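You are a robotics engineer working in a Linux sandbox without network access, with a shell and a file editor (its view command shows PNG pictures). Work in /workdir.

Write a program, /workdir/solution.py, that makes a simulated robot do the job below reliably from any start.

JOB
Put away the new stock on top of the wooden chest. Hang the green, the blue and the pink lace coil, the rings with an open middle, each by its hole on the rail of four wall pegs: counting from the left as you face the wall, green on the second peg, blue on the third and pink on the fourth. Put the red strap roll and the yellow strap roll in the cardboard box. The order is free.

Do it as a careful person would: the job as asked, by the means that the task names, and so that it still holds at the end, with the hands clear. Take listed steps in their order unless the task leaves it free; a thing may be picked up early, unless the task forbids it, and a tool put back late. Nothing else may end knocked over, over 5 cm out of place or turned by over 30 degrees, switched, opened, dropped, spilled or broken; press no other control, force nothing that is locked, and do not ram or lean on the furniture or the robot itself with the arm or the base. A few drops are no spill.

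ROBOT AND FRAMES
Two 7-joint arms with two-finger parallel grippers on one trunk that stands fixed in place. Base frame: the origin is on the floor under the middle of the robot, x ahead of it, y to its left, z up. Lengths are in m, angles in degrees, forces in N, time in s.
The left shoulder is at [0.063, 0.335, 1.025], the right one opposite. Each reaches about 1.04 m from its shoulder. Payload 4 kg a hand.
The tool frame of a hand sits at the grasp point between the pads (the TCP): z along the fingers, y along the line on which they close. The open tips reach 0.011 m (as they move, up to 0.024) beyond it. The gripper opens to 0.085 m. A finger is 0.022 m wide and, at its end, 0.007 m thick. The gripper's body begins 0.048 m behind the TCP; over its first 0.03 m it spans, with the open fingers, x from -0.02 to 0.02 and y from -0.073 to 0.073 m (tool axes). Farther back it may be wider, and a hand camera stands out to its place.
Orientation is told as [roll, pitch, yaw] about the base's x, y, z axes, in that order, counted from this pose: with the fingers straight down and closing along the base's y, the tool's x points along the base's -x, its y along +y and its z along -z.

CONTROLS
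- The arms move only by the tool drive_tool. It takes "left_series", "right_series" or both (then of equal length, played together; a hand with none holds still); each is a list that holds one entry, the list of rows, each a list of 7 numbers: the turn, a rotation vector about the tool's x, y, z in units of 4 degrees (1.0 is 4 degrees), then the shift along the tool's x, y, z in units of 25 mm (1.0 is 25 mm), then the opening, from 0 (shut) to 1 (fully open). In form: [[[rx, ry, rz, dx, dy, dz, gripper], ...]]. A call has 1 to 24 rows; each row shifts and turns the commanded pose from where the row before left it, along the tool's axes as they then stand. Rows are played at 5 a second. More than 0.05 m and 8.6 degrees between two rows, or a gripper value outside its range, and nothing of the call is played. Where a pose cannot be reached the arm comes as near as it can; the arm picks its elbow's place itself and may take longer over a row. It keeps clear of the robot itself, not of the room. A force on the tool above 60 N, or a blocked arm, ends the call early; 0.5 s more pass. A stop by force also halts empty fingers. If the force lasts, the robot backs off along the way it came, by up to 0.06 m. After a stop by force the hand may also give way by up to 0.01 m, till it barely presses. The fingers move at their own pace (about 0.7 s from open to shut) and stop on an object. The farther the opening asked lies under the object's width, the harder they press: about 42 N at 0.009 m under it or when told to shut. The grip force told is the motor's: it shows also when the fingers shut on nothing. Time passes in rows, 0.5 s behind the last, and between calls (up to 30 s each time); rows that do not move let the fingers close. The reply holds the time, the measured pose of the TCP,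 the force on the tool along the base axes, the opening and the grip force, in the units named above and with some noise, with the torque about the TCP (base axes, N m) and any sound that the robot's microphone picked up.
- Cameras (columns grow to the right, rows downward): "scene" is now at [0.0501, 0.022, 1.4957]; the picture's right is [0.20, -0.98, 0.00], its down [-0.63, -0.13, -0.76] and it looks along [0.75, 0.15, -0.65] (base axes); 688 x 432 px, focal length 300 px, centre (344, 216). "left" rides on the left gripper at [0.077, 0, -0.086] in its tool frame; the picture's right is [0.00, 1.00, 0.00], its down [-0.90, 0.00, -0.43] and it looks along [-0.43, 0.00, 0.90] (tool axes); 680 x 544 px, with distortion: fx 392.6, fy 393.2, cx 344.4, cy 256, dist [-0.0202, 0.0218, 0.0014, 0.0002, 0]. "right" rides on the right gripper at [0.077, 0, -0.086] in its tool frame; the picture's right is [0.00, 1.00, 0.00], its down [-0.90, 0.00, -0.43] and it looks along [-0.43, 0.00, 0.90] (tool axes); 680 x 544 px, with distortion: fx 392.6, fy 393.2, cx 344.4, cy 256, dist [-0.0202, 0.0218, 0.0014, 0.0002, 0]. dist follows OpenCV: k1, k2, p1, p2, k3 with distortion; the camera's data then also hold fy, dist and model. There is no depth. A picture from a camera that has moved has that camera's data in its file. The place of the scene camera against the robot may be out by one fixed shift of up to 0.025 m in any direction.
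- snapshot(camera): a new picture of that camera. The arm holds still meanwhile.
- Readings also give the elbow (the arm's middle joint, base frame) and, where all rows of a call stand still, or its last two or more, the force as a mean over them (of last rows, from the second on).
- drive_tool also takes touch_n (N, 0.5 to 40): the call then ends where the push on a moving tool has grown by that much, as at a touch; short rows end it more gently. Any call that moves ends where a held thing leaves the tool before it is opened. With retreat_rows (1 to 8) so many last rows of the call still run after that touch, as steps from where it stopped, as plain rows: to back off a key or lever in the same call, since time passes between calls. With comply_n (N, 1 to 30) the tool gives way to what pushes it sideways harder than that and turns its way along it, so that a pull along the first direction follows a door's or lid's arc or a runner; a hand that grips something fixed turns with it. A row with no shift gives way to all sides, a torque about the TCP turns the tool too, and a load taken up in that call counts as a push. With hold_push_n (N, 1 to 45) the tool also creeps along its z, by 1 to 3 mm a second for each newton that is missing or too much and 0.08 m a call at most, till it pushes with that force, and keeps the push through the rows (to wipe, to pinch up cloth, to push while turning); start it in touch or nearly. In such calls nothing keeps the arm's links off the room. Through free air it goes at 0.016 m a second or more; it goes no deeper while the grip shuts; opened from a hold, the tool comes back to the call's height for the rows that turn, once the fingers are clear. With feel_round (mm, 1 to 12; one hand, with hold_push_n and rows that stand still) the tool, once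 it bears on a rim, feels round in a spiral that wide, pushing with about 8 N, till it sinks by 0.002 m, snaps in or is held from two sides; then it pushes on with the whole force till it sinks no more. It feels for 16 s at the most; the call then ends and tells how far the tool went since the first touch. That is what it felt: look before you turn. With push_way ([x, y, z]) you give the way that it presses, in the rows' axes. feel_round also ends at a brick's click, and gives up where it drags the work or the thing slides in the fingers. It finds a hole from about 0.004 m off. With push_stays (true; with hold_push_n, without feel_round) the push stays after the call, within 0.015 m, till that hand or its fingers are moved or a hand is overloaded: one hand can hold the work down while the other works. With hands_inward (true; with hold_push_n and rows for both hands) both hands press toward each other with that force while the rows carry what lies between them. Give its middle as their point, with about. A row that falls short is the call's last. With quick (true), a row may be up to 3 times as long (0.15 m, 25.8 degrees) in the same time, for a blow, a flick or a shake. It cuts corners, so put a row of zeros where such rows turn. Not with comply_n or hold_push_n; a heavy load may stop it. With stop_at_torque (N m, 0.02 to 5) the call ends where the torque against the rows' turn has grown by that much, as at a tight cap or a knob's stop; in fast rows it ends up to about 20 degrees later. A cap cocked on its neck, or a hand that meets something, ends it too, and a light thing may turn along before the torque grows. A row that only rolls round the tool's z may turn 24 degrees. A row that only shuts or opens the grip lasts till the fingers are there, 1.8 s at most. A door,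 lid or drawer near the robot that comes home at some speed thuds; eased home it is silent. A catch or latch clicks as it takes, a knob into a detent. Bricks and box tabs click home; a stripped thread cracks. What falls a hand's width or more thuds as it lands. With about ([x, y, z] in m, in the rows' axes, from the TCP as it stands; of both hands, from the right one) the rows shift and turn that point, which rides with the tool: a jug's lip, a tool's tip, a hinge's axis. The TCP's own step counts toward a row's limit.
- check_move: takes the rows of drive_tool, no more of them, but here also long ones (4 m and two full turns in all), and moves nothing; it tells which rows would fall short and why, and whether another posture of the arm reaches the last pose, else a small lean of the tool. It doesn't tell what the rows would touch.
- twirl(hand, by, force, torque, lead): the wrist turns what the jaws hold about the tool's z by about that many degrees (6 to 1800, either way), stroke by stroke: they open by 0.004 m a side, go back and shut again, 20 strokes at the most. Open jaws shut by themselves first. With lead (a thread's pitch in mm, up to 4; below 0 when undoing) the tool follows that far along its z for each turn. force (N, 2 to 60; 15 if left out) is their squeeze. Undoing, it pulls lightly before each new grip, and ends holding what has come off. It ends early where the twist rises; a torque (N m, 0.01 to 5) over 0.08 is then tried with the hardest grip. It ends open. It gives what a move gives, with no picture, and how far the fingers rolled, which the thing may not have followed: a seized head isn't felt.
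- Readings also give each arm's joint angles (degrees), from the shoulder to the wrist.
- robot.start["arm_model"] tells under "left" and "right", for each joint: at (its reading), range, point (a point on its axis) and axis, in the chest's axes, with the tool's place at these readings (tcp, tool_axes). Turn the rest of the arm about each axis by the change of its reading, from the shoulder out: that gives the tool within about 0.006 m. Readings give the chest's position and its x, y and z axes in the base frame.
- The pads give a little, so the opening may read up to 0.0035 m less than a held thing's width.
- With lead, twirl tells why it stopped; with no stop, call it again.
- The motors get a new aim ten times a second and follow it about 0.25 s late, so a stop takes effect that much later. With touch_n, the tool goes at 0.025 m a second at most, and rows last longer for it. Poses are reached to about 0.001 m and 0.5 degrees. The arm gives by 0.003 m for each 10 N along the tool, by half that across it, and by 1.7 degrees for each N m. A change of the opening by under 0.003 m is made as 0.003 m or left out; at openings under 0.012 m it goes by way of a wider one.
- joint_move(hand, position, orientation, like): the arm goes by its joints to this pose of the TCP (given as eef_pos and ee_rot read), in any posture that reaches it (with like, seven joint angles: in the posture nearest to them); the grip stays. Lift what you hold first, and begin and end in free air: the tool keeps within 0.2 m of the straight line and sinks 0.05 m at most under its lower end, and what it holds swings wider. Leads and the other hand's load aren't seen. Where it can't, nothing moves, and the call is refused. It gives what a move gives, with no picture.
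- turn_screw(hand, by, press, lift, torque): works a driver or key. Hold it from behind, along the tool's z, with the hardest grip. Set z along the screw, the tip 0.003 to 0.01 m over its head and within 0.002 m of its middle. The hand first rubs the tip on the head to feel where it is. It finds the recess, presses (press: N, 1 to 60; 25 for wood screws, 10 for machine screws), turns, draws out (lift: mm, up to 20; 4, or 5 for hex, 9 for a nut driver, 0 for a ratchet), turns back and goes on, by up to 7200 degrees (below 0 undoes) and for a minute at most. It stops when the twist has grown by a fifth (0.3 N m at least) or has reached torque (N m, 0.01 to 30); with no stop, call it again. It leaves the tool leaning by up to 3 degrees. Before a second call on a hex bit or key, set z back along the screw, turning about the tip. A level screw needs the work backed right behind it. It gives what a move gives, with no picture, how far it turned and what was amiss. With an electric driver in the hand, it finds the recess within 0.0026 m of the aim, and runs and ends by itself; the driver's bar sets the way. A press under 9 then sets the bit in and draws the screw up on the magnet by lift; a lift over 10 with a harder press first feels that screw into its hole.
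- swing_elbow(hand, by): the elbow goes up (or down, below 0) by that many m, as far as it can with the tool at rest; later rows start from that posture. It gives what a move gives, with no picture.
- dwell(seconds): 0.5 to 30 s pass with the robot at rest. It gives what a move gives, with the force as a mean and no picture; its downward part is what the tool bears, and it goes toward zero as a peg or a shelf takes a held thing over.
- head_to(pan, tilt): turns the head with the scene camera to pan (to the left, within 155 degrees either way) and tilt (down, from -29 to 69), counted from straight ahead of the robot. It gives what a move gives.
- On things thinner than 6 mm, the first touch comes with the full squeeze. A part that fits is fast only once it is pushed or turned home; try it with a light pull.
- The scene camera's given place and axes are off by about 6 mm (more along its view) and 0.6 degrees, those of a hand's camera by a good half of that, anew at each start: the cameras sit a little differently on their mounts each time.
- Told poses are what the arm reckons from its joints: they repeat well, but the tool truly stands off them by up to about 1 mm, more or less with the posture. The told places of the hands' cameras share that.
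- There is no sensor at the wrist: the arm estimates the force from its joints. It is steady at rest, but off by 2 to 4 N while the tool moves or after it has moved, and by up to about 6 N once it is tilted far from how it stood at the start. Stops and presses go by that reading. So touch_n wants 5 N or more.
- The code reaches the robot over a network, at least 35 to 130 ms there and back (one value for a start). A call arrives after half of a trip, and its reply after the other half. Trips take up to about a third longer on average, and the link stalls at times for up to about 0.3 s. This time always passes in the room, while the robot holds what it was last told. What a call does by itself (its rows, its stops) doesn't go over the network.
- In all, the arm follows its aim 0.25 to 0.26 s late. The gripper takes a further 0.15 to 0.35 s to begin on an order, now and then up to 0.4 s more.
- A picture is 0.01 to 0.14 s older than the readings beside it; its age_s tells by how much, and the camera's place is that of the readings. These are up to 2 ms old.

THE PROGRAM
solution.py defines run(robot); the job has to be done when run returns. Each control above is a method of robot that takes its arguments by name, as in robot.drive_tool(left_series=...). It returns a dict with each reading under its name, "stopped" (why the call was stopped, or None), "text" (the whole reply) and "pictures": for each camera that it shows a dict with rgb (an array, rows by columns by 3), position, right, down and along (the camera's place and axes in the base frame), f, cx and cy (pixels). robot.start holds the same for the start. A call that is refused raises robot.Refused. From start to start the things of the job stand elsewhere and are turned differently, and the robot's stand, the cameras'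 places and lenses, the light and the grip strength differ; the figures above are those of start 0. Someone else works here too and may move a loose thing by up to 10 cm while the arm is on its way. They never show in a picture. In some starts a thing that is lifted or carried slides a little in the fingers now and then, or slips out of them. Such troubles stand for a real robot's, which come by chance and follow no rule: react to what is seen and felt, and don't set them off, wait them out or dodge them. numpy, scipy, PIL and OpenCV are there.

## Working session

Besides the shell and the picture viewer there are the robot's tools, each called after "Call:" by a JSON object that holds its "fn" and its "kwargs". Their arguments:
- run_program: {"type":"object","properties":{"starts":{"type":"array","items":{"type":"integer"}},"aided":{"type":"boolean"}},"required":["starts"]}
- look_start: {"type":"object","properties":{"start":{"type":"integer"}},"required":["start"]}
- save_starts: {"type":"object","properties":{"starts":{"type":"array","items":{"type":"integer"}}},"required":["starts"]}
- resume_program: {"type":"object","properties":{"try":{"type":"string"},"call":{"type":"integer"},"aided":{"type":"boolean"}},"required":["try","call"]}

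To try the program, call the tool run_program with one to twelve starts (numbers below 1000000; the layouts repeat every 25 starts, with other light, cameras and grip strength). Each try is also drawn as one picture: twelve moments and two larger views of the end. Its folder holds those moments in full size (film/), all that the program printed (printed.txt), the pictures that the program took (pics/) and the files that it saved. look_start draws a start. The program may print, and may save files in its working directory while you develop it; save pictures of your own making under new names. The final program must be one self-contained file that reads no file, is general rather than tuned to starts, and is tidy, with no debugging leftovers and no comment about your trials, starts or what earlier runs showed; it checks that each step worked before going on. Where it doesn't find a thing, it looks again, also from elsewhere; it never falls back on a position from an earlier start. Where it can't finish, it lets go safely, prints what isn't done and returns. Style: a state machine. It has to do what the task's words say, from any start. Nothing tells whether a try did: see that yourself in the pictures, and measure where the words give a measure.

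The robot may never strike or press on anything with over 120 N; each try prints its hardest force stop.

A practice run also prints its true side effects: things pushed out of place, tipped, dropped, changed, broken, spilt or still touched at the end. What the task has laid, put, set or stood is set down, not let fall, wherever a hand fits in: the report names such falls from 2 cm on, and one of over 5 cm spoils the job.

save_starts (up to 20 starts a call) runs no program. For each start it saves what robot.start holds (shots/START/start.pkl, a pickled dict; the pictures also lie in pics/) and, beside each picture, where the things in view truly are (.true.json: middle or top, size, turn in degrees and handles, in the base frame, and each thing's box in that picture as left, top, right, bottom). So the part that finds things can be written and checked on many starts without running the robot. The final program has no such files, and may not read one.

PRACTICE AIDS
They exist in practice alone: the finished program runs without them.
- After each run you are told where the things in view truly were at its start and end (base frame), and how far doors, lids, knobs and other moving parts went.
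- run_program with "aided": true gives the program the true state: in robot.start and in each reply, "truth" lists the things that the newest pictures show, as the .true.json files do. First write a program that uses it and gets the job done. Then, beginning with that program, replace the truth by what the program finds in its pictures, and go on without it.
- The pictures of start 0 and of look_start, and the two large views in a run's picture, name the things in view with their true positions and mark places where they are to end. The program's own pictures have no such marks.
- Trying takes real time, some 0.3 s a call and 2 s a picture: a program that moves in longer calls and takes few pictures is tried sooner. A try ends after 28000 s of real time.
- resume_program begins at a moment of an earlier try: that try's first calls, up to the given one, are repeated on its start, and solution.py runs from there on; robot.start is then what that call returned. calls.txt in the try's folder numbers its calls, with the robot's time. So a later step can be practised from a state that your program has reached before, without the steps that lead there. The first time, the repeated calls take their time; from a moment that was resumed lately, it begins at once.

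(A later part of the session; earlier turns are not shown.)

View /workdir/pics/m0.png

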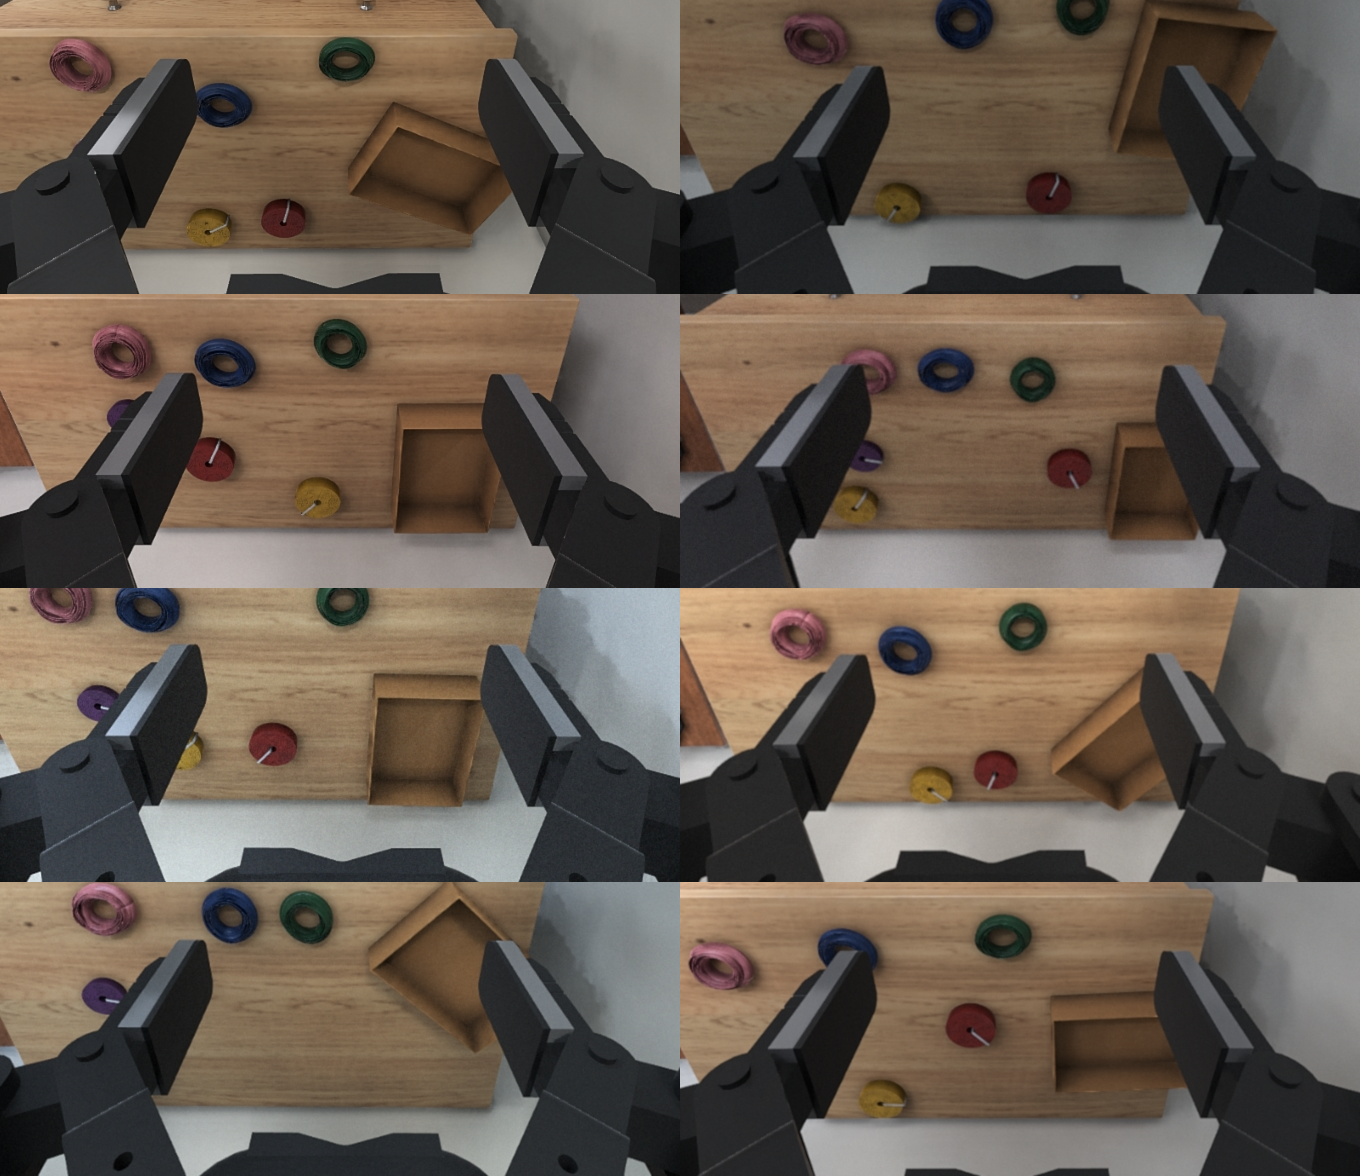

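View /workdir/pics/m1.png

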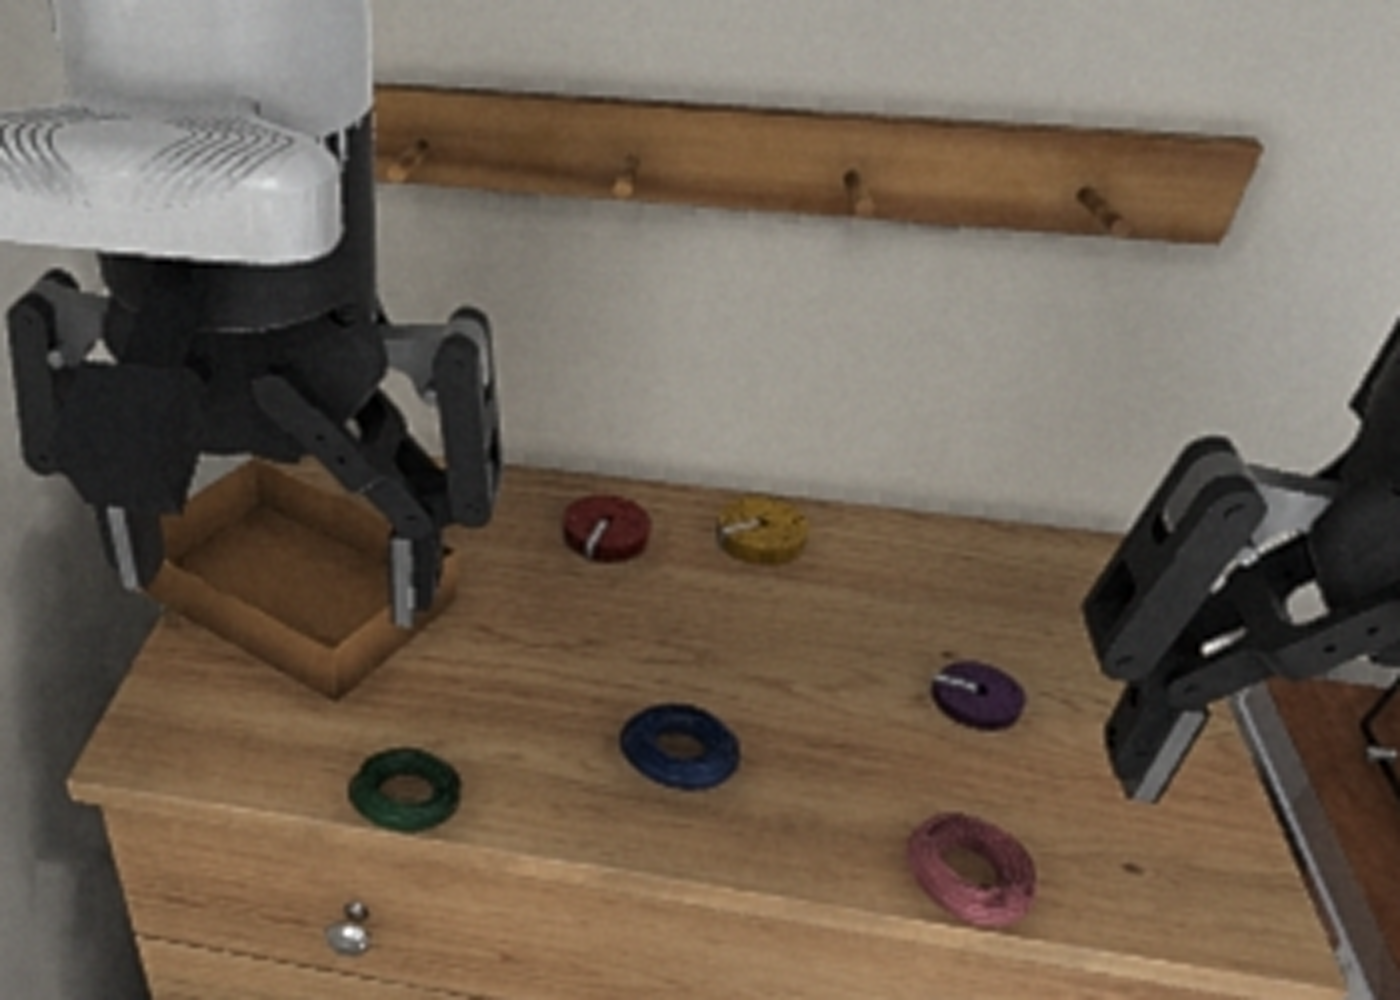

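```bash
mkdir -p /workdir/dev; cd /workdir; cat > dev/base.py <<'EOF'
import numpy as np, cv2, pickle
from scipy.spatial.transform import Rotation as Rot
R0=np.diag([-1.,1,-1])
def rot_of(rpy): return Rot.from_euler('xyz',rpy,degrees=True).as_matrix()@R0
def rpy_of(R): return Rot.from_matrix(R@R0).as_euler('xyz',degrees=True)
def hand_rot(yaw,tilt,spin=0):
    # camera on top / far side; fingers lean by tilt toward heading yaw
    return Rot.from_euler('ZY',[yaw,-tilt],degrees=True).as_matrix()@np.diag([1.,-1,-1])@Rot.from_euler('z',spin,degrees=True).as_matrix()
class Bot:
    def __init__(s,robot):
        s.r=robot; s.last=robot.start; s.grip={'left':1.,'right':1.}; s.shots=[]
    def pose(s,h): return np.array(s.last[h+'_eef_pos']),rot_of(s.last[h+'_ee_rot'])
    def show(s,h,tag=''):
        l=s.last; print(tag,h,l['clock'],l[h+'_eef_pos'],l[h+'_ee_rot'],'q',l[h+'_joint angles'],'el',l[h+'_elbow'],'F',l[h+'_contact_force'],'gap',l[h+'_finger_gap'],l[h+'_grip_force'],l['stopped'])
    def rows(s,h,p,R,g,step=0.04,turn=8,n=None):
        p0,Ra=s.pose(h); w=Rot.from_matrix(Ra.T@R).as_rotvec()
        n=n or max(1,int(np.ceil(max(np.linalg.norm(p-p0)/step,np.degrees(np.linalg.norm(w))/turn))))
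        out=[]
        for k in range(n):
            Rk=Ra@Rot.from_rotvec(w*k/n).as_matrix()
            out.append(list(np.degrees(w/n)/4)+list(Rk.T@(p-p0)/n/0.025)+[g])
        return [[float(x) for x in r] for r in out]
    def move(s,h,p,R,g=None,step=0.04,turn=8,**kw):
        if g is not None: s.grip[h]=g
        p=np.array(p,float)
        rows=s.rows(h,p,R,s.grip[h],step,turn)
        for i in range(0,len(rows),24):
            s.last=s.r.drive_tool(**{h+'_series':[rows[i:i+24]]},**kw)
            if s.last['stopped']: break
        pp,RR=s.pose(h)
        s.show(h,'err %.4f %.2f pics %s'%(np.linalg.norm(pp-p),np.degrees(Rot.from_matrix(RR.T@R).magnitude()),list(s.last.get('pictures',{}))))
    def snap(s,c,tag=''):
        r=s.r.snapshot(camera=c)
        s.shots.append((c,tag,r))
        pickle.dump(s.shots,open('shots.pkl','wb'))
        return r
EOF
cat dev/base.py > solution.py; cat >> solution.py <<'EOF'
def run(robot):
    b=Bot(robot)
    T=robot.start['truth']; print(T)
    for h,sg in (('left',1),('right',-1)):
        p,R=b.pose(h)
        b.move(h,[0.33,0.33*sg,1.15],hand_rot(-90*sg,0))
        b.move(h,[0.33,0.33*sg,1.10],hand_rot(0,10))
    print(b.last['text'])
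    b.last=robot.head_to(pan=0,tilt=35); print(b.last.keys())
    r=b.snap('scene'); print(r.keys(), r['text'])
    h='right'
    b.move(h,[0.55,-0.2,1.05],hand_rot(0,20)); b.snap(h)
    b.move(h,[0.591,-0.234,0.98],hand_rot(0,0)); b.snap(h)
    b.move(h,[0.591,-0.234,0.91],hand_rot(0,0)); b.snap(h)
    b.move(h,[0.6,-0.2,1.1],hand_rot(0,45)); b.snap(h)
    b.move(h,[0.70,-0.2,1.16],hand_rot(0,90)); b.snap(h)
    b.move(h,[0.80,-0.12,1.16],hand_rot(0,90)); b.snap(h)
    b.move(h,[0.80,-0.12,1.28],hand_rot(0,75)); b.snap(h)
    b.move(h,[0.80,-0.12,1.0],hand_rot(10,100)); b.snap(h)
    b.move(h,[0.80,-0.20,1.10],hand_rot(40,90)); b.snap(h)
    b.move(h,[0.6,-0.3,1.1],hand_rot(0,45))
    h='left'
    b.move(h,[0.6,0.25,1.1],hand_rot(0,45)); b.snap(h)
    b.move(h,[0.70,0.26,1.05],hand_rot(0,25),0); b.snap(h)
    b.snap('scene')
EOF
```

```text
(no output)
```

Call:
{"fn": "run_program", "kwargs": {"starts": [0], "aided": true}}

```text
start 0: the program ran to its end; ended at 42 s after 30 calls; force stops 0; side effects: none; picture: runs/003_start0/film.png
truly, at the start (base frame, m): lace coil middle [0.66, -0.05, 0.871], turned -99.0 degrees; third coil peg top [0.935, -0.12, 1.162], turned -90.0 degrees; lace coil middle [0.582, 0.129, 0.871], turned -87.0 degrees; second coil peg top [0.935, 0.04, 1.162], turned -90.0 degrees; lace coil middle [0.591, -0.234, 0.871], turned 8.0 degrees; fourth coil peg top [0.935, -0.28, 1.162], turned -90.0 degrees; wide strap roll middle [0.902, 0.023, 0.869], turned 165.0 degrees; order box middle [0.773, 0.263, 0.885], turned 64.0 degrees; wide strap roll middle [0.924, -0.106, 0.869], turned 122.0 degrees
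truly, at the end (base frame, m): lace coil middle [0.66, -0.05, 0.871], turned -99.0 degrees; third coil peg top [0.935, -0.12, 1.162], turned -90.0 degrees; lace coil middle [0.582, 0.129, 0.871], turned -87.0 degrees; second coil peg top [0.935, 0.04, 1.162], turned -90.0 degrees; lace coil middle [0.604, -0.328, 0.871], turned 6.0 degrees; fourth coil peg top [0.935, -0.28, 1.162], turned -90.0 degrees; wide strap roll middle [0.902, 0.023, 0.869], turned 165.0 degrees; order box middle [0.773, 0.263, 0.885], turned 64.0 degrees; wide strap roll middle [0.924, -0.106, 0.869], turned 122.0 degrees; narrow strap roll middle [0.755, -0.26, 0.866], turned 78.0 degrees; top stock chest drawer middle [0.707, -0.04, 0.732], slid to 0.0 (shut 0.0, open 0.343)
truly, parts that move: top stock chest drawer slides from 0 (shut) to 343 (open) mm: 0 at the start, 0 to 0 on the way, 0 at the end; second stock chest drawer slides from 0 (shut) to 343 (open) mm: 0 at the start, 0 to 0 on the way, 0 at the end
int angles', 'right_elbow', 'chest position', 'chest axes', 'head pan, tilt', 'truth', 'pictures'])
dict_keys(['stopped', 'text', 'taken', 'truth', 'pictures']) taken
err 0.0013 0.20 pics [] right 15.7 [0.5511, -0.2006, 1.0505] [0.0, 20.0, 179.8] q [10.3, 15.0, -10.7, 91.9, 11.8, 54.9, -25.6] el [0.167, -0.316, 1.4312] F [-2.2, -3.6, -0.1] gap 0.0851 0.2 None
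err 0.0008 0.10 pics [] right 17.1 [0.5908, -0.2341, 0.9808] [0.0, 0.1, 180.0] q [4.6, 34.6, -10.2, 71.0, 6.0, 74.8, -14.5] el [0.298, -0.317, 1.3721] F [0.5, -1.5, 1.0] gap 0.0851 0.3 None
err 0.0005 0.25 pics [] right 18.2 [0.5914, -0.2342, 0.9102] [0.1, 0.2, 179.9] q [4.8, 38.2, -9.5, 78.2, 6.6, 64.0, -15.2] el [0.3189, -0.3142, 1.3559] F [-1.2, -1.1, -0.6] gap 0.0851 0.1 None
err 0.0007 0.25 pics [] right 20.3 [0.6002, -0.2007, 1.1001] [-0.2, 44.8, 179.8] q [21.3, 7.8, -0.4, 104.9, 32.9, 28.6, -45.5] el [0.1149, -0.314, 1.4422] F [-1.9, -2.1, -0.7] gap 0.0851 0.1 None
err 0.0021 0.14 pics [] right 23.9 [0.6992, -0.1982, 1.1594] [-54.6, 89.9, 125.3] q [23.2, 23.2, 2.0, 119.8, 153.8, 55.6, -165.5] el [0.215, -0.269, 1.411] F [-1.8, -4.1, -0.9] gap 0.0851 0.1 None
err 0.0007 0.00 pics [] right 25.4 [0.8002, -0.1205, 1.1605] [140.0, 90.0, -40.0] q [28.0, 35.3, 3.2, 96.2, 144.0, 46.7, -155.4] el [0.2771, -0.2211, 1.3681] F [-2.5, -4.8, 1.3] gap 0.0851 0.1 None
err 0.0004 0.43 pics [] right 28.0 [0.7999, -0.1198, 1.2797] [1.5, 75.1, -178.4] q [28.5, 24.8, 5.0, 73.8, 70.4, 23.8, -77.0] el [0.2181, -0.25, 1.4061] F [-0.9, -1.4, 0.0] gap 0.0851 0.1 None
err 0.0015 0.57 pics [] right 31.5 [0.7998, -0.1185, 0.9997] [-177.6, 79.7, 12.6] q [12.4, 60.1, -11.1, 100.8, 174.1, 81.9, -168.7] el [0.4169, -0.2571, 1.236] F [-3.5, -5.2, -1.8] gap 0.0851 0.0 None
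err 0.1180 29.22 pics [] right 32.7 [0.7998, -0.1253, 1.0086] [-179.5, 80.9, 12.7] q [15.1, 57.2, -3.7, 102.4, 175.6, 79.0, -175.4] el [0.4028, -0.243, 1.253] F [-2.2, -5.6, 0.0] gap 0.0851 0.1 None
err 0.0014 0.24 pics [] right 36.9 [0.5998, -0.2986, 1.1002] [0.3, 45.0, -179.9] q [75.7, 12.1, 83.2, 110.5, 147.4, -25.5, -153.4] el [0.0939, -0.241, 1.435] F [-1.5, -4.0, 1.8] gap 0.0851 0.1 None
err 0.0006 0.32 pics [] left 39.3 [0.6005, 0.2503, 1.1] [-0.3, 44.9, -180.0] q [5.7, 6.2, -9.1, 107.1, 27.5, 25.3, -35.1] el [0.105, 0.331, 1.443] F [0.5, -0.3, 0.1] gap 0.0851 0.1 None
err 0.0005 0.23 pics [] left 41.2 [0.7002, 0.2595, 1.05] [0.1, 25.2, -179.9] q [0.2, 29.9, -12.9, 71.9, 13.1, 54.4, -15.5] el [0.2691, 0.3348, 1.39] F [0.1, -0.8, -1.7] gap 0.0 34.1 None
```

```bash
cd /workdir; ls runs/003_start0 runs/003_start0/pics; head -c 5000 runs/003_start0/printed.txt | tail -c 3500; cat runs/003_start0/calls.txt | head -20
```

```text
runs/003_start0:
calls.txt
film
film.png
pics
printed.txt
shots.pkl
solution.py

runs/003_start0/pics:
000_left.json
000_left.png
000_right.json
000_right.png
000_scene.json
000_scene.png
008_scene.json
008_scene.png
010_right.json
010_right.png
012_right.json
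012_right.png
014_right.json
014_right.png
017_right.json
017_right.png
019_right.json
019_right.png
022_right.json
022_right.png
024_right.json
024_right.png
027_right.json
027_right.png
029_right.json
029_right.png
033_left.json
033_left.png
035_left.json
035_left.png
036_scene.json
036_scene.png
0851 0.0 None
err 0.0012 0.14 pics [] right 9.1 [0.33, -0.33, 1.1488] [-0.1, 0.1, -90.0] q [11.9, -6.3, 10.6, 93.4, 1.1, 92.9, 88.6] el [0.017, -0.345, 1.4429] F [-1.0, -0.4, -0.1] gap 0.0851 0.0 None
err 0.0004 0.00 pics [] right 12.1 [0.3303, -0.3303, 1.1001] [0.0, 10.0, -180.0] q [-0.9, -13.3, -0.4, 108.6, -0.1, 74.6, 0.6] el [-0.0371, -0.334, 1.4341] F [-2.5, -0.2, 0.2] gap 0.0851 0.1 None
clock: 12.1
left_eef_pos: [0.3304, 0.3299, 1.1006]
left_ee_rot: [-0.1, 10.0, 179.8]
left_contact_force: [-0.6, -0.3, -0.1]
left_wrist_torque: [0.0, -0.03, 0.09]
left_finger_gap: 0.0851
left_grip_force: 0.1
left_joint angles: [-1.1, -13.2, -0.7, 108.5, -0.1, 74.7, 0.6]
left_elbow: [-0.0361, 0.3339, 1.434]
right_eef_pos: [0.3303, -0.3303, 1.1001]
right_ee_rot: [0.0, 10.0, -180.0]
right_contact_force: [-2.5, -0.2, 0.2]
right_wrist_torque: [-0.12, -0.38, -0.11]
right_finger_gap: 0.0851
right_grip_force: 0.1
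right_joint angles: [-0.9, -13.3, -0.4, 108.6, -0.1, 74.6, 0.6]
right_elbow: [-0.0371, -0.334, 1.4341]
right joints allow a turn about the tool's z of: [260.0, -260.0]
chest position: [0.0001, -0.0001, 1.0246]
chest axes: [[1.0, 0.0, 0.0], [0.0, 1.0, 0.0], [0.0, 0.0, 1.0]]
head pan, tilt: [11.7, 40.3]
dict_keys(['stopped', 'text', 'clock', 'left_eef_pos', 'left_ee_rot', 'left_contact_force', 'left_wrist_torque', 'left_finger_gap', 'left_grip_force', 'left_joint angles', 'left_elbow', 'right_eef_pos', 'right_ee_rot', 'right_contact_force', 'right_wrist_torque', 'right_finger_gap', 'right_grip_force', 'right_joint angles', 'right_elbow', 'chest position', 'chest axes', 'head pan, tilt', 'truth', 'pictures'])
dict_keys(['stopped', 'text', 'taken', 'truth', 'pictures']) taken
err 0.0013 0.20 pics [] right 15.7 [0.5511, -0.2006, 1.0505] [0.0, 20.0, 179.8] q [10.3, 15.0, -10.7, 91.9, 11.8, 54.9, -25.6] el [0.167, -0.316, 1.4312] F [-2.2, -3.6, -0.1] gap 0.0851 0.2 None
err 0.0008 0.10 pics [] right 17.1 [0.5908, -0.2341, 0.9808] [0.0, 0.1, 180.0] q [4.6, 34.6, -10.2, 71.0, 6.0, 74.8, -14.5] el [0.298, -0.317, 1.3721] F [0.5, -1.5, 1.0] gap 0.0851 0.3 None
err 0.0005 0.25 pics [] right 18.2 [0.5914, -0.2342, 0.9102] [0.1, 0.2, 179.9] q [4.8, 38.2, -9.5, 78.2, 6.6, 64.0, -15.2] el [0.3189, -0.3142, 1.3559] F [-1.2, -1.1, -0.6] gap 0.0851 0.1 None
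err 0.0007 0.25 pics [] right 20.3 [0.6002, -0.2007, 1.1001] [-0.2, 44.8, 179.8] q [21.3, 7.8, -0.4, 104.9, 32.9, 28.6, -45.5] el [0.1149, -0.314, 1.4422] F [-1.9, -2.1, -0.7] gap 0.0851 0.1 None
err 0.0021 0.14 pics [] right 23.9 [0.6992, -0.1982, 1.1594] [-54.6, 89.9, 125.3] q [23.2, 23.2, 2.0, 119.8, 153.8, 55.6, -165.5] el [0.215, -0.269, 1.411] F [-1.8, -4.1, -0.9] gap 0.0851 0.1 None
err 0.0007 0.00 pics [] right 25.4 [0.8002, -0.1205, 1.1605] [140.0, 90.0, -40.0] q [28.0, 35.3, 3.2, 96.2, 144.0, 46.7, -155.4] el [0.2771, -0.2211, 1.3681] F [-2.5, -4.8, 1.3] gap 0.0851 0.1 None
err 0.0004 0.43 pics [] right 28.0 [0.7999, -0.1198, 1.2797] [1.5, 75.1, -178.4] q [28.5, 24.8, 5.0, 73.8, 70.4, 23.8, -77.0] el [0.2181, -0.25, 1.4061] F [-0.9, -1.4, 0.0] gap 0.0851 0.1 None
err 0.0015 0.57 pics [] right 31.5 [0.7998, -0.1185, 0.9997] [-177.6, 79.7, 12.6] q [12.4, 60.1, -11.1, 100.8, 174.1, 81.9, -168.7] el [0.4169, -0.2571, 1.236] F [-3.5, -5.2, -1.8] gap 0.0851 0.0 None
err 0.1180 29.22 pics [] right 32.7 [0.7998, -0.1253, 1.0086] [-179.5, 80.9, 12.7] q [15.1, 57.2, -3.7, 102.4, 175.6, 79.0, -175.4] el [0.4028, -0.243, 1.253] F [-2.2, -5.6, 0.0] gap 0.0851 0.1 None
err 0.0014 0.24 pics [] right 36.9 [0.5998, -0.291 3.1 s drive_tool
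2 6.1 s drive_tool
3 9.1 s drive_tool
4 12.1 s drive_tool
5 13.4 s head_to
6 13.5 s snapshot
7 15.7 s drive_tool
8 15.8 s snapshot
9 17.1 s drive_tool
10 17.2 s snapshot
11 18.2 s drive_tool
12 18.4 s snapshot
13 20.3 s drive_tool
14 20.4 s snapshot
15 23.9 s drive_tool
16 24.0 s snapshot
17 25.4 s drive_tool
18 25.5 s snapshot
19 28.0 s drive_tool
20 28.1 s snapshot
```

View /workdir/runs/003_start0/film.png

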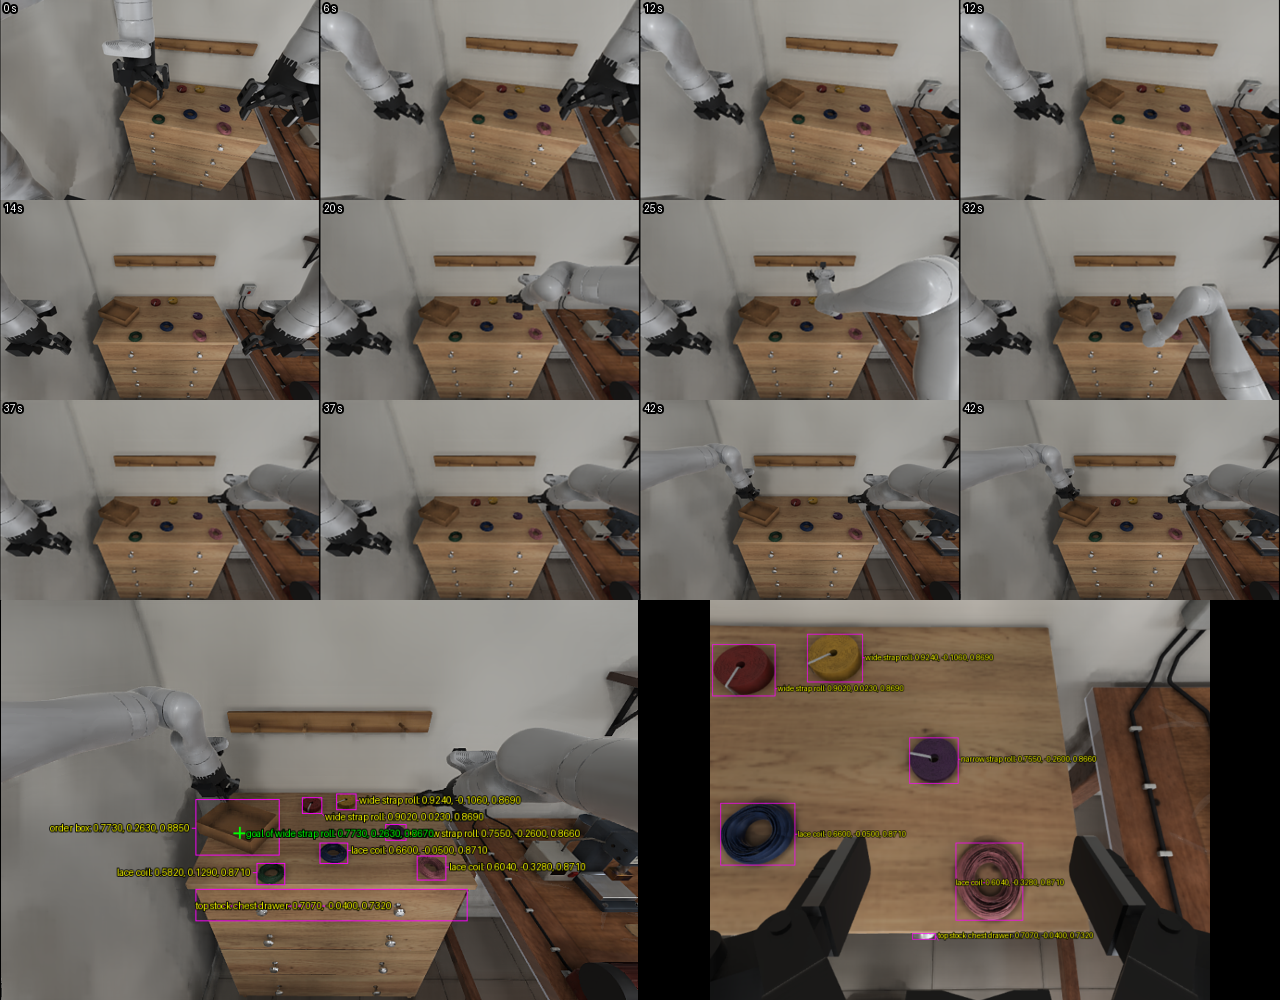

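```bash
cd /workdir; cat > dev/mont.py <<'EOF'
import sys,cv2,numpy as np,os
def mont(files,out,cols=2,scale=1.0):
    ims=[]
    for f in files:
        im=cv2.imread(f) if isinstance(f,str) else f
        if scale!=1: im=cv2.resize(im,None,fx=scale,fy=scale,interpolation=cv2.INTER_AREA)
        if isinstance(f,str): cv2.putText(im,os.path.basename(f)[:-4],(5,15),0,0.5,(0,255,255),1)
        ims.append(im)
    H=max(i.shape[0] for i in ims); W=max(i.shape[1] for i in ims)
    ims=[cv2.copyMakeBorder(i,0,H-i.shape[0],0,W-i.shape[1],0) for i in ims]
    while len(ims)%cols: ims.append(np.zeros_like(ims[0]))
    cv2.imwrite(out,np.vstack([np.hstack(ims[i:i+cols]) for i in range(0,len(ims),cols)]))
if __name__=='__main__':
    mont(sys.argv[4:],sys.argv[1],int(sys.argv[2]),float(sys.argv[3]))
EOF
P=runs/003_start0/pics; python3 dev/mont.py pics/m0.png 2 1 $P/010_right.png $P/012_right.png $P/014_right.png $P/035_left.png;  python3 dev/mont.py pics/m1.png 2 1 $P/019_right.png $P/022_right.png $P/024_right.png $P/027_right.png
```

```text
(no output)
```

View /workdir/pics/m0.png

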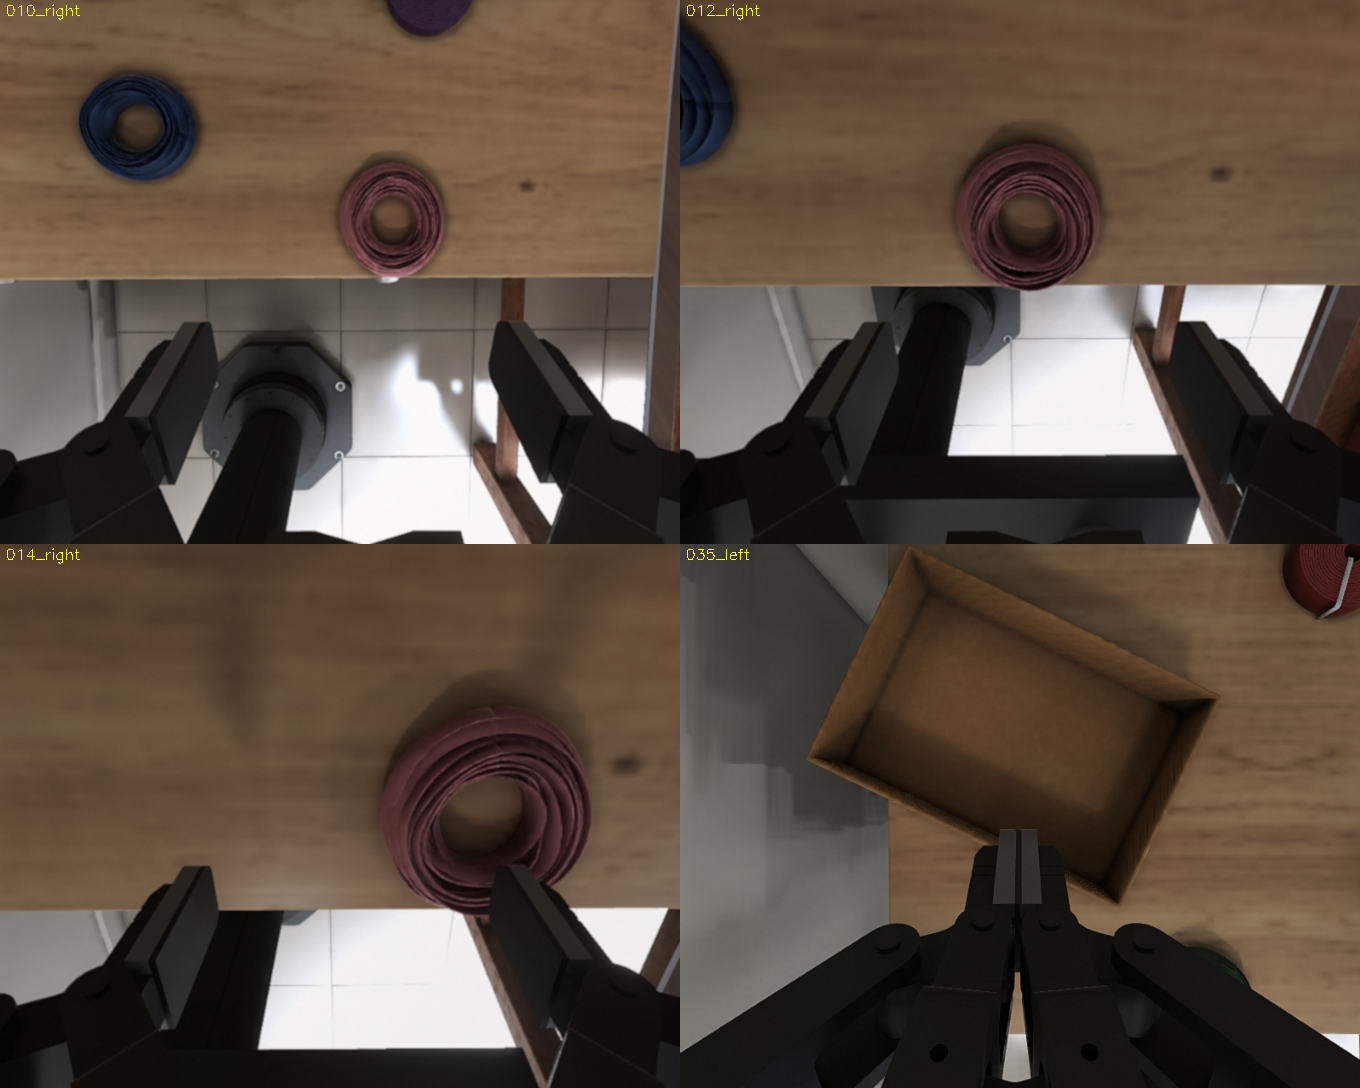

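View /workdir/pics/m1.png

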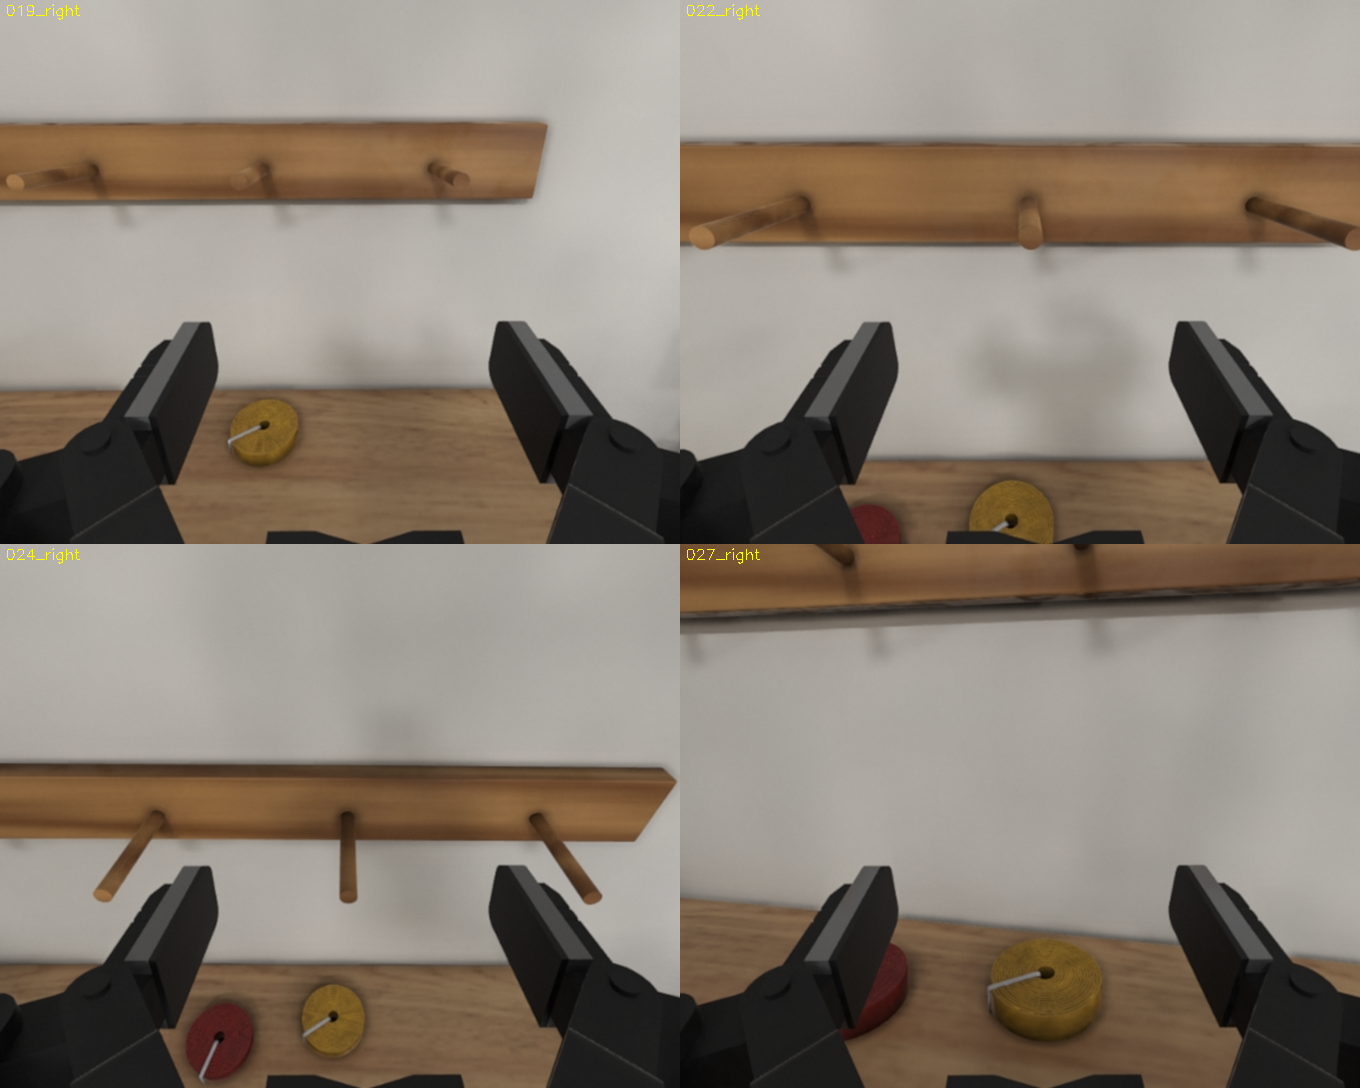

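```bash
cd /workdir; cat > dev/geo.py <<'EOF'
import numpy as np,cv2,json
def load(path):
    d=json.load(open(path+'.json')); d={k:(np.array(v) if isinstance(v,list) else v) for k,v in d.items()}
    d['rgb']=cv2.imread(path+'.png')[:,:,::-1].copy(); return d
def K(d): return np.array([[d['f'],0,d['cx']],[0,d.get('fy',d['f']),d['cy']],[0,0,1.]])
def ray(d,uv):
    uv=np.array(uv,float).reshape(-1,1,2)
    n=cv2.undistortPoints(uv,K(d),d.get('dist',np.zeros(5))).reshape(-1,2)
    r=n[:,:1]*d['right']+n[:,1:]*d['down']+d['along']
    return r/np.linalg.norm(r,axis=1,keepdims=True)
def proj(d,P):
    P=np.array(P,float).reshape(-1,3)-d['position']
    c=np.stack([P@d['right'],P@d['down'],P@d['along']],1)
    return cv2.projectPoints(c,np.zeros(3),np.zeros(3),K(d),d.get('dist',np.zeros(5)))[0].reshape(-1,2)
def tri(obs):
    A=np.zeros((3,3));b=np.zeros(3)
    for d,uv in obs:
        r=ray(d,uv)[0];M=np.eye(3)-np.outer(r,r);A+=M;b+=M@d['position']
    p=np.linalg.solve(A,b); return p,[np.round(proj(d,p)[0]-uv,1) for d,uv in obs]
def onz(d,uv,z,ax=2):
    r=ray(d,uv); return d['position']+r*((z-d['position'][ax])/r[:,ax])[:,None]
EOF
python3 - <<'EOF'
import sys; sys.path.insert(0,'dev')
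from geo import *
np.set_printoptions(precision=4,suppress=True)
P='runs/003_start0/pics/'
a,b,c=load(P+'019_right'),load(P+'022_right'),load(P+'024_right')
print('tip2',tri([(a,(15,182)),(b,(22,238)),(c,(103,351))]))
print('tip3',tri([(a,(240,181)),(b,(351,239)),(c,(348,352))]))
print('tip4',tri([(a,(461,179)),(b,(676,239)),(c,(593,354))]))
print('base2',tri([(a,(92,172)),(b,(122,205)),(c,(157,275))]))
print('base3',tri([(a,(263,170)),(b,(349,205)),(c,(347,275))]))
print('base4',tri([(a,(435,169)),(b,(573,205)),(c,(537,277))]))
print('rail tr',tri([(a,(547,125)),(c,(677,237))]))
print('rail br',tri([(a,(532,197)),(c,(635,297))]))
print(onz(b,[(340,459)],0.86),onz(a,[(340,388)],0.86))
d=load(P+'012_right')
print(onz(d,[(277,215),(421,215),(348,143),(348,290),(319,220),(377,220),(348,192),(348,250)],0.871))
d=load(P+'035_left')
print(onz(d,[(229,2),(540,154),(440,360),(127,213)],0.91))
print(onz(d,[(250,48),(504,166),(420,337),(166,222)],0.863))
print(onz(d,[(208,100),(208,480),(300,490)],0.86))
d=load(P+'010_right')
print(onz(d,[(652,270),(675,20),(300,278)],0.86))
EOF
```

```text
tip2 (array([0.8888, 0.0368, 1.1635]), [array([1.1, 0.5]), array([-0.1, -1. ]), array([-0.9,  0.5])])
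tip3 (array([ 0.8902, -0.1233,  1.1627]), [array([-0.5,  1. ]), array([-0.2, -1.5]), array([0.6, 0. ])])
tip4 (array([ 0.889 , -0.2824,  1.1638]), [array([-0.5,  1.3]), array([ 1.3, -1.7]), array([-0.1, -0.1])])
base2 (array([0.9749, 0.036 , 1.1512]), [array([ 0.1, -0.6]), array([-0.9,  0.9]), array([ 0.5, -0.2])])
base3 (array([ 0.9759, -0.1232,  1.1514]), [array([-0.2, -0. ]), array([-0.5,  0.1]), array([ 0.6, -0.1])])
base4 (array([ 0.976 , -0.2824,  1.1515]), [array([-1.3,  0.3]), array([2.1, 0.7]), array([-0.1, -1. ])])
rail tr (array([ 0.9804, -0.3818,  1.1905]), [array([-0.2,  0.1]), array([ 0.3, -0.1])])
rail br (array([ 0.9796, -0.3813,  1.1235]), [array([-0.3,  0.2]), array([ 0.4, -0.1])])
[[ 0.9999 -0.1161  0.86  ]] [[ 1.0005 -0.1927  0.86  ]]
[[ 0.5975 -0.1986  0.871 ]
 [ 0.5974 -0.2743  0.871 ]
 [ 0.6343 -0.2359  0.871 ]
 [ 0.5521 -0.236   0.871 ]
 [ 0.5947 -0.2206  0.871 ]
 [ 0.5946 -0.2512  0.871 ]
 [ 0.6098 -0.2359  0.871 ]
 [ 0.5773 -0.236   0.871 ]]
[[0.894  0.3336 0.91  ]
 [0.7968 0.1348 0.91  ]
 [0.6653 0.199  0.91  ]
 [0.7594 0.399  0.91  ]]
[[0.8894 0.3314 0.863 ]
 [0.7996 0.1386 0.863 ]
 [0.6701 0.2027 0.863 ]
 [0.7575 0.3953 0.863 ]]
[[0.8511 0.3644 0.86  ]
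 [0.5599 0.3649 0.86  ]
 [0.5521 0.2943 0.86  ]]
[[ 0.553  -0.4364  0.86  ]
 [ 0.7344 -0.4395  0.86  ]
 [ 0.5482 -0.1664  0.86  ]]
```

```bash
cd /workdir; cat >> dev/base.py <<'EOF'
def ik(h,p,R):
    s=1 if h=='left' else -1
    d=np.array(p)-0.3095*R[:,2]-np.array([0.06,0.33*s,1.0246])
    L=np.linalg.norm(d); a,b=0.4208,0.3143
    if L>a+b: return None
    az=np.arctan2(d[1],d[0]); q4=np.arccos((L*L-a*a-b*b)/(2*a*b))
    q2=np.arccos(d[2]/L)-np.arctan2(b*np.sin(q4),a+b*np.cos(q4))
    W=Rot.from_euler('ZY',[az,q2+q4]).as_matrix().T@R@np.diag([-1.,-1,1])
    q5,q6,q7=Rot.from_matrix(W).as_euler('ZYZ',degrees=True)
    if abs(q5)>90: q5,q6,q7=q5-np.sign(q5)*180,-q6,q7-np.sign(q7)*180
    return [float(x) for x in (-s*np.degrees(az),np.degrees(q2),0,np.degrees(q4),s*q5,q6,s*q7)]
def jm(b,h,p,R):
    q=ik(h,p,R); print('like',np.round(q,1))
    b.last=b.r.joint_move(hand=h,position=[float(x) for x in p],orientation=[float(x) for x in rpy_of(R)],like=q)
    pp,RR=b.pose(h)
    b.show(h,'JM err %.4f %.2f'%(np.linalg.norm(pp-p),np.degrees(Rot.from_matrix(RR.T@R).magnitude())))
def hold(b,h,g,n=1):
    b.grip[h]=g; b.last=b.r.drive_tool(**{h+'_series':[[[0,0,0,0,0,0,g]]*n]}); b.show(h,'hold')
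EOF
cat dev/base.py > solution.py; cat >> solution.py <<'EOF'
def things(b,cam='scene'):
    T=b.snap(cam)['truth']
    return T['things'] if isinstance(T,dict) else T
def run(robot):
    b=Bot(robot)
    for h,sg in (('left',1),('right',-1)):
        jm(b,h,[0.33,0.33*sg,1.10],hand_rot(0,10))
    print(b.last['text'][-300:])
    b.last=robot.head_to(pan=0,tilt=35)
    T=things(b)
    pegs={t['name'].split()[0]:np.array(t['top']) for t in T if 'peg' in t['name']}
    for size,h,peg in ((0.085,'right','fourth'),(0.077,'left','second')):
        c=[t for t in T if t['name']=='lace coil' and abs(t['size'][0]-size)<0.0005][0]
        yaw=(c['yaw']+90)%180-90
        jm(b,h,np.array(c['centre'])+[0,0,0.1],hand_rot(yaw,0))
        robot.dwell(seconds=3)
        c=[t for t in things(b,h) if t['name']=='lace coil' and abs(t['size'][0]-size)<0.0005][0]
        print(c)
        yaw=(c['yaw']+90)%180-90; R=hand_rot(yaw,0); p=np.array(c['centre'])
        b.move(h,p+[0,0,0.04],R)
        b.move(h,p+[0,0,0.008],R,step=0.004,touch_n=6); print(b.last['text'][-200:])
        hold(b,h,0); b.snap(h)
        b.move(h,p+[0,0,0.1],R); print([t for t in things(b,h) if t['name']=='lace coil'])
        tip=pegs[peg]+[-0.044,0,0.001]
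        R=hand_rot(0,82); ax=R[:,2]
        jm(b,h,tip-0.12*ax,R); print([t for t in things(b,h) if t['name']=='lace coil'])
        b.move(h,tip-0.03*ax,R); b.snap(h)
        b.move(h,tip+0.036*ax,R,step=0.004,touch_n=6); b.snap(h)
        b.move(h,tip+0.036*ax-[0,0,0.02],R,step=0.001,touch_n=5); print(b.last['text'][-200:]); b.snap(h)
        p,_=b.pose(h)
        hold(b,h,1); b.snap(h)
        b.move(h,p-0.12*ax,R,step=0.01); print([t for t in things(b,h) if t['name']=='lace coil'])
        jm(b,h,[0.33,0.33*(1 if h=='left' else -1),1.10],hand_rot(0,10))
    b.snap('scene')
EOF
```

```text
(no output)
```

Call:
{"fn": "run_program", "kwargs": {"starts": [1], "aided": true}}

```text
start 1: the program crashed; ended at 70 s after 36 calls; force stops 0; side effects: stock coil green is still touched; picture: runs/004_start1/film.png
truly, at the start (base frame, m): lace coil middle [0.513, 0.051, 0.871], turned -13.0 degrees; third coil peg top [0.835, -0.07, 1.162], turned -90.0 degrees; lace coil middle [0.493, 0.204, 0.871], turned 1.0 degrees; second coil peg top [0.835, 0.09, 1.162], turned -90.0 degrees; lace coil middle [0.541, -0.149, 0.871], turned 62.0 degrees; fourth coil peg top [0.835, -0.23, 1.162], turned -90.0 degrees; wide strap roll middle [0.831, 0.169, 0.869], turned 162.0 degrees; order box middle [0.603, 0.345, 0.885], turned -7.0 degrees; wide strap roll middle [0.854, -0.081, 0.869], turned -32.0 degrees
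truly, at the end (base frame, m): lace coil middle [0.513, 0.051, 0.871], turned -13.0 degrees; third coil peg top [0.835, -0.07, 1.162], turned -90.0 degrees; lace coil middle [0.493, 0.204, 0.964], turned 2.0 degrees; second coil peg top [0.835, 0.09, 1.162], turned -90.0 degrees; lace coil middle [0.845, -0.23, 1.142], turned 6.0 degrees; fourth coil peg top [0.835, -0.23, 1.162], turned -90.0 degrees; wide strap roll middle [0.831, 0.169, 0.869], turned 162.0 degrees; order box middle [0.603, 0.345, 0.885], turned -7.0 degrees; wide strap roll middle [0.854, -0.081, 0.869], turned -32.0 degrees; top stock chest drawer middle [0.607, 0.01, 0.732], slid to 0.0 (shut 0.0, open 0.343); narrow strap roll middle [0.7, -0.133, 0.866], turned 78.0 degrees
truly, parts that move: top stock chest drawer slides from 0 (shut) to 343 (open) mm: 0 at the start, 0 to 0 on the way, 0 at the end; second stock chest drawer slides from 0 (shut) to 343 (open) mm: 0 at the start, 0 to 0 on the way, 0 at the end
19] F [-0.2, 0.5, 1.3] gap 0.0851 0.1 None
{'name': 'lace coil', 'centre': [0.493, 0.204, 0.871], 'size': [0.077, 0.069, 0.023], 'yaw': 1.0, 'tilt': 0, 'foot_top_z': [0.86, 0.883]}
err 0.0002 0.14 pics [] left 64.5 [0.4931, 0.2041, 0.9111] [-0.1, 0.1, -179.0] q [15.3, 27.2, -1.1, 97.4, 0.7, 55.4, -17.8] el [0.247, 0.2839, 1.3989] F [1.2, 0.0, 1.0] gap 0.0851 0.1 None
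err 0.0003 0.14 pics [] left 66.9 [0.4932, 0.2041, 0.8788] [-0.1, 0.1, -179.0] q [15.4, 29.9, -1.1, 100.0, 0.8, 50.1, -17.9] el [0.2628, 0.28, 1.39] F [-0.3, 0.4, 1.6] gap 0.0851 0.1 None
4]
left joints allow a turn about the tool's z of: [250.0, -220.0]
chest position: [0.0001, -0.0001, 1.0247]
chest axes: [[1.0, 0.0, 0.0], [0.0, 1.0, 0.0], [0.0, 0.0, 1.0]]
head pan, tilt: [0.1, 35.0]
hold left 68.7 [0.4928, 0.2045, 0.8787] [0.2, 0.1, -179.0] q [15.0, 29.8, -1.2, 100.2, 0.5, 49.9, -17.4] el [0.263, 0.281, 1.3899] F [-1.2, -0.5, 1.6] gap 0.0684 42.5 None
err 0.0008 0.28 pics [] left 70.0 [0.4932, 0.2036, 0.9717] [-0.2, -0.2, -179.0] q [15.3, 23.3, -1.2, 91.2, 0.7, 65.7, -17.7] el [0.222, 0.2911, 1.4111] F [0.7, 0.8, -0.9] gap 0.0684 42.8 None
[{'name': 'lace coil', 'centre': [0.513, 0.051, 0.871], 'size': [0.084, 0.076, 0.022], 'yaw': -13.0, 'tilt': 0, 'foot_top_z': [0.86, 0.882]}, {'name': 'lace coil', 'centre': [0.493, 0.204, 0.964], 'size': [0.077, 0.069, 0.023], 'yaw': 2.0, 'tilt': 0, 'foot_top_z': [0.952, 0.976]}, {'name': 'lace coil', 'centre': [0.845, -0.23, 1.142], 'size': [0.085, 0.076, 0.021], 'yaw': 6.0, 'tilt': 86, 'foot_top_z': [1.099, 1.185]}]
like [ 38.1  20.    0.  108.9 -58.1 -46.1  41.9]
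Traceback (most recent call last):
  File "solution.py", line 80, in run
    jm(b,h,tip-0.12*ax,R); print([t for t in things(b,h) if t['name']=='lace coil'])
    ~~^^^^^^^^^^^^^^^^^^^
  File "solution.py", line 50, in jm
    b.last=b.r.joint_move(hand=h,position=[float(x) for x in p],orientation=[float(x) for x in rpy_of(R)],like=q)
           ~~~~~~~~~~~~~~^^^^^^^^^^^^^^^^^^^^^^^^^^^^^^^^^^^^^^^^^^^^^^^^^^^^^^^^^^^^^^^^^^^^^^^^^^^^^^^^^^^^^^^^
Refused: it found no way there; nothing moved
```

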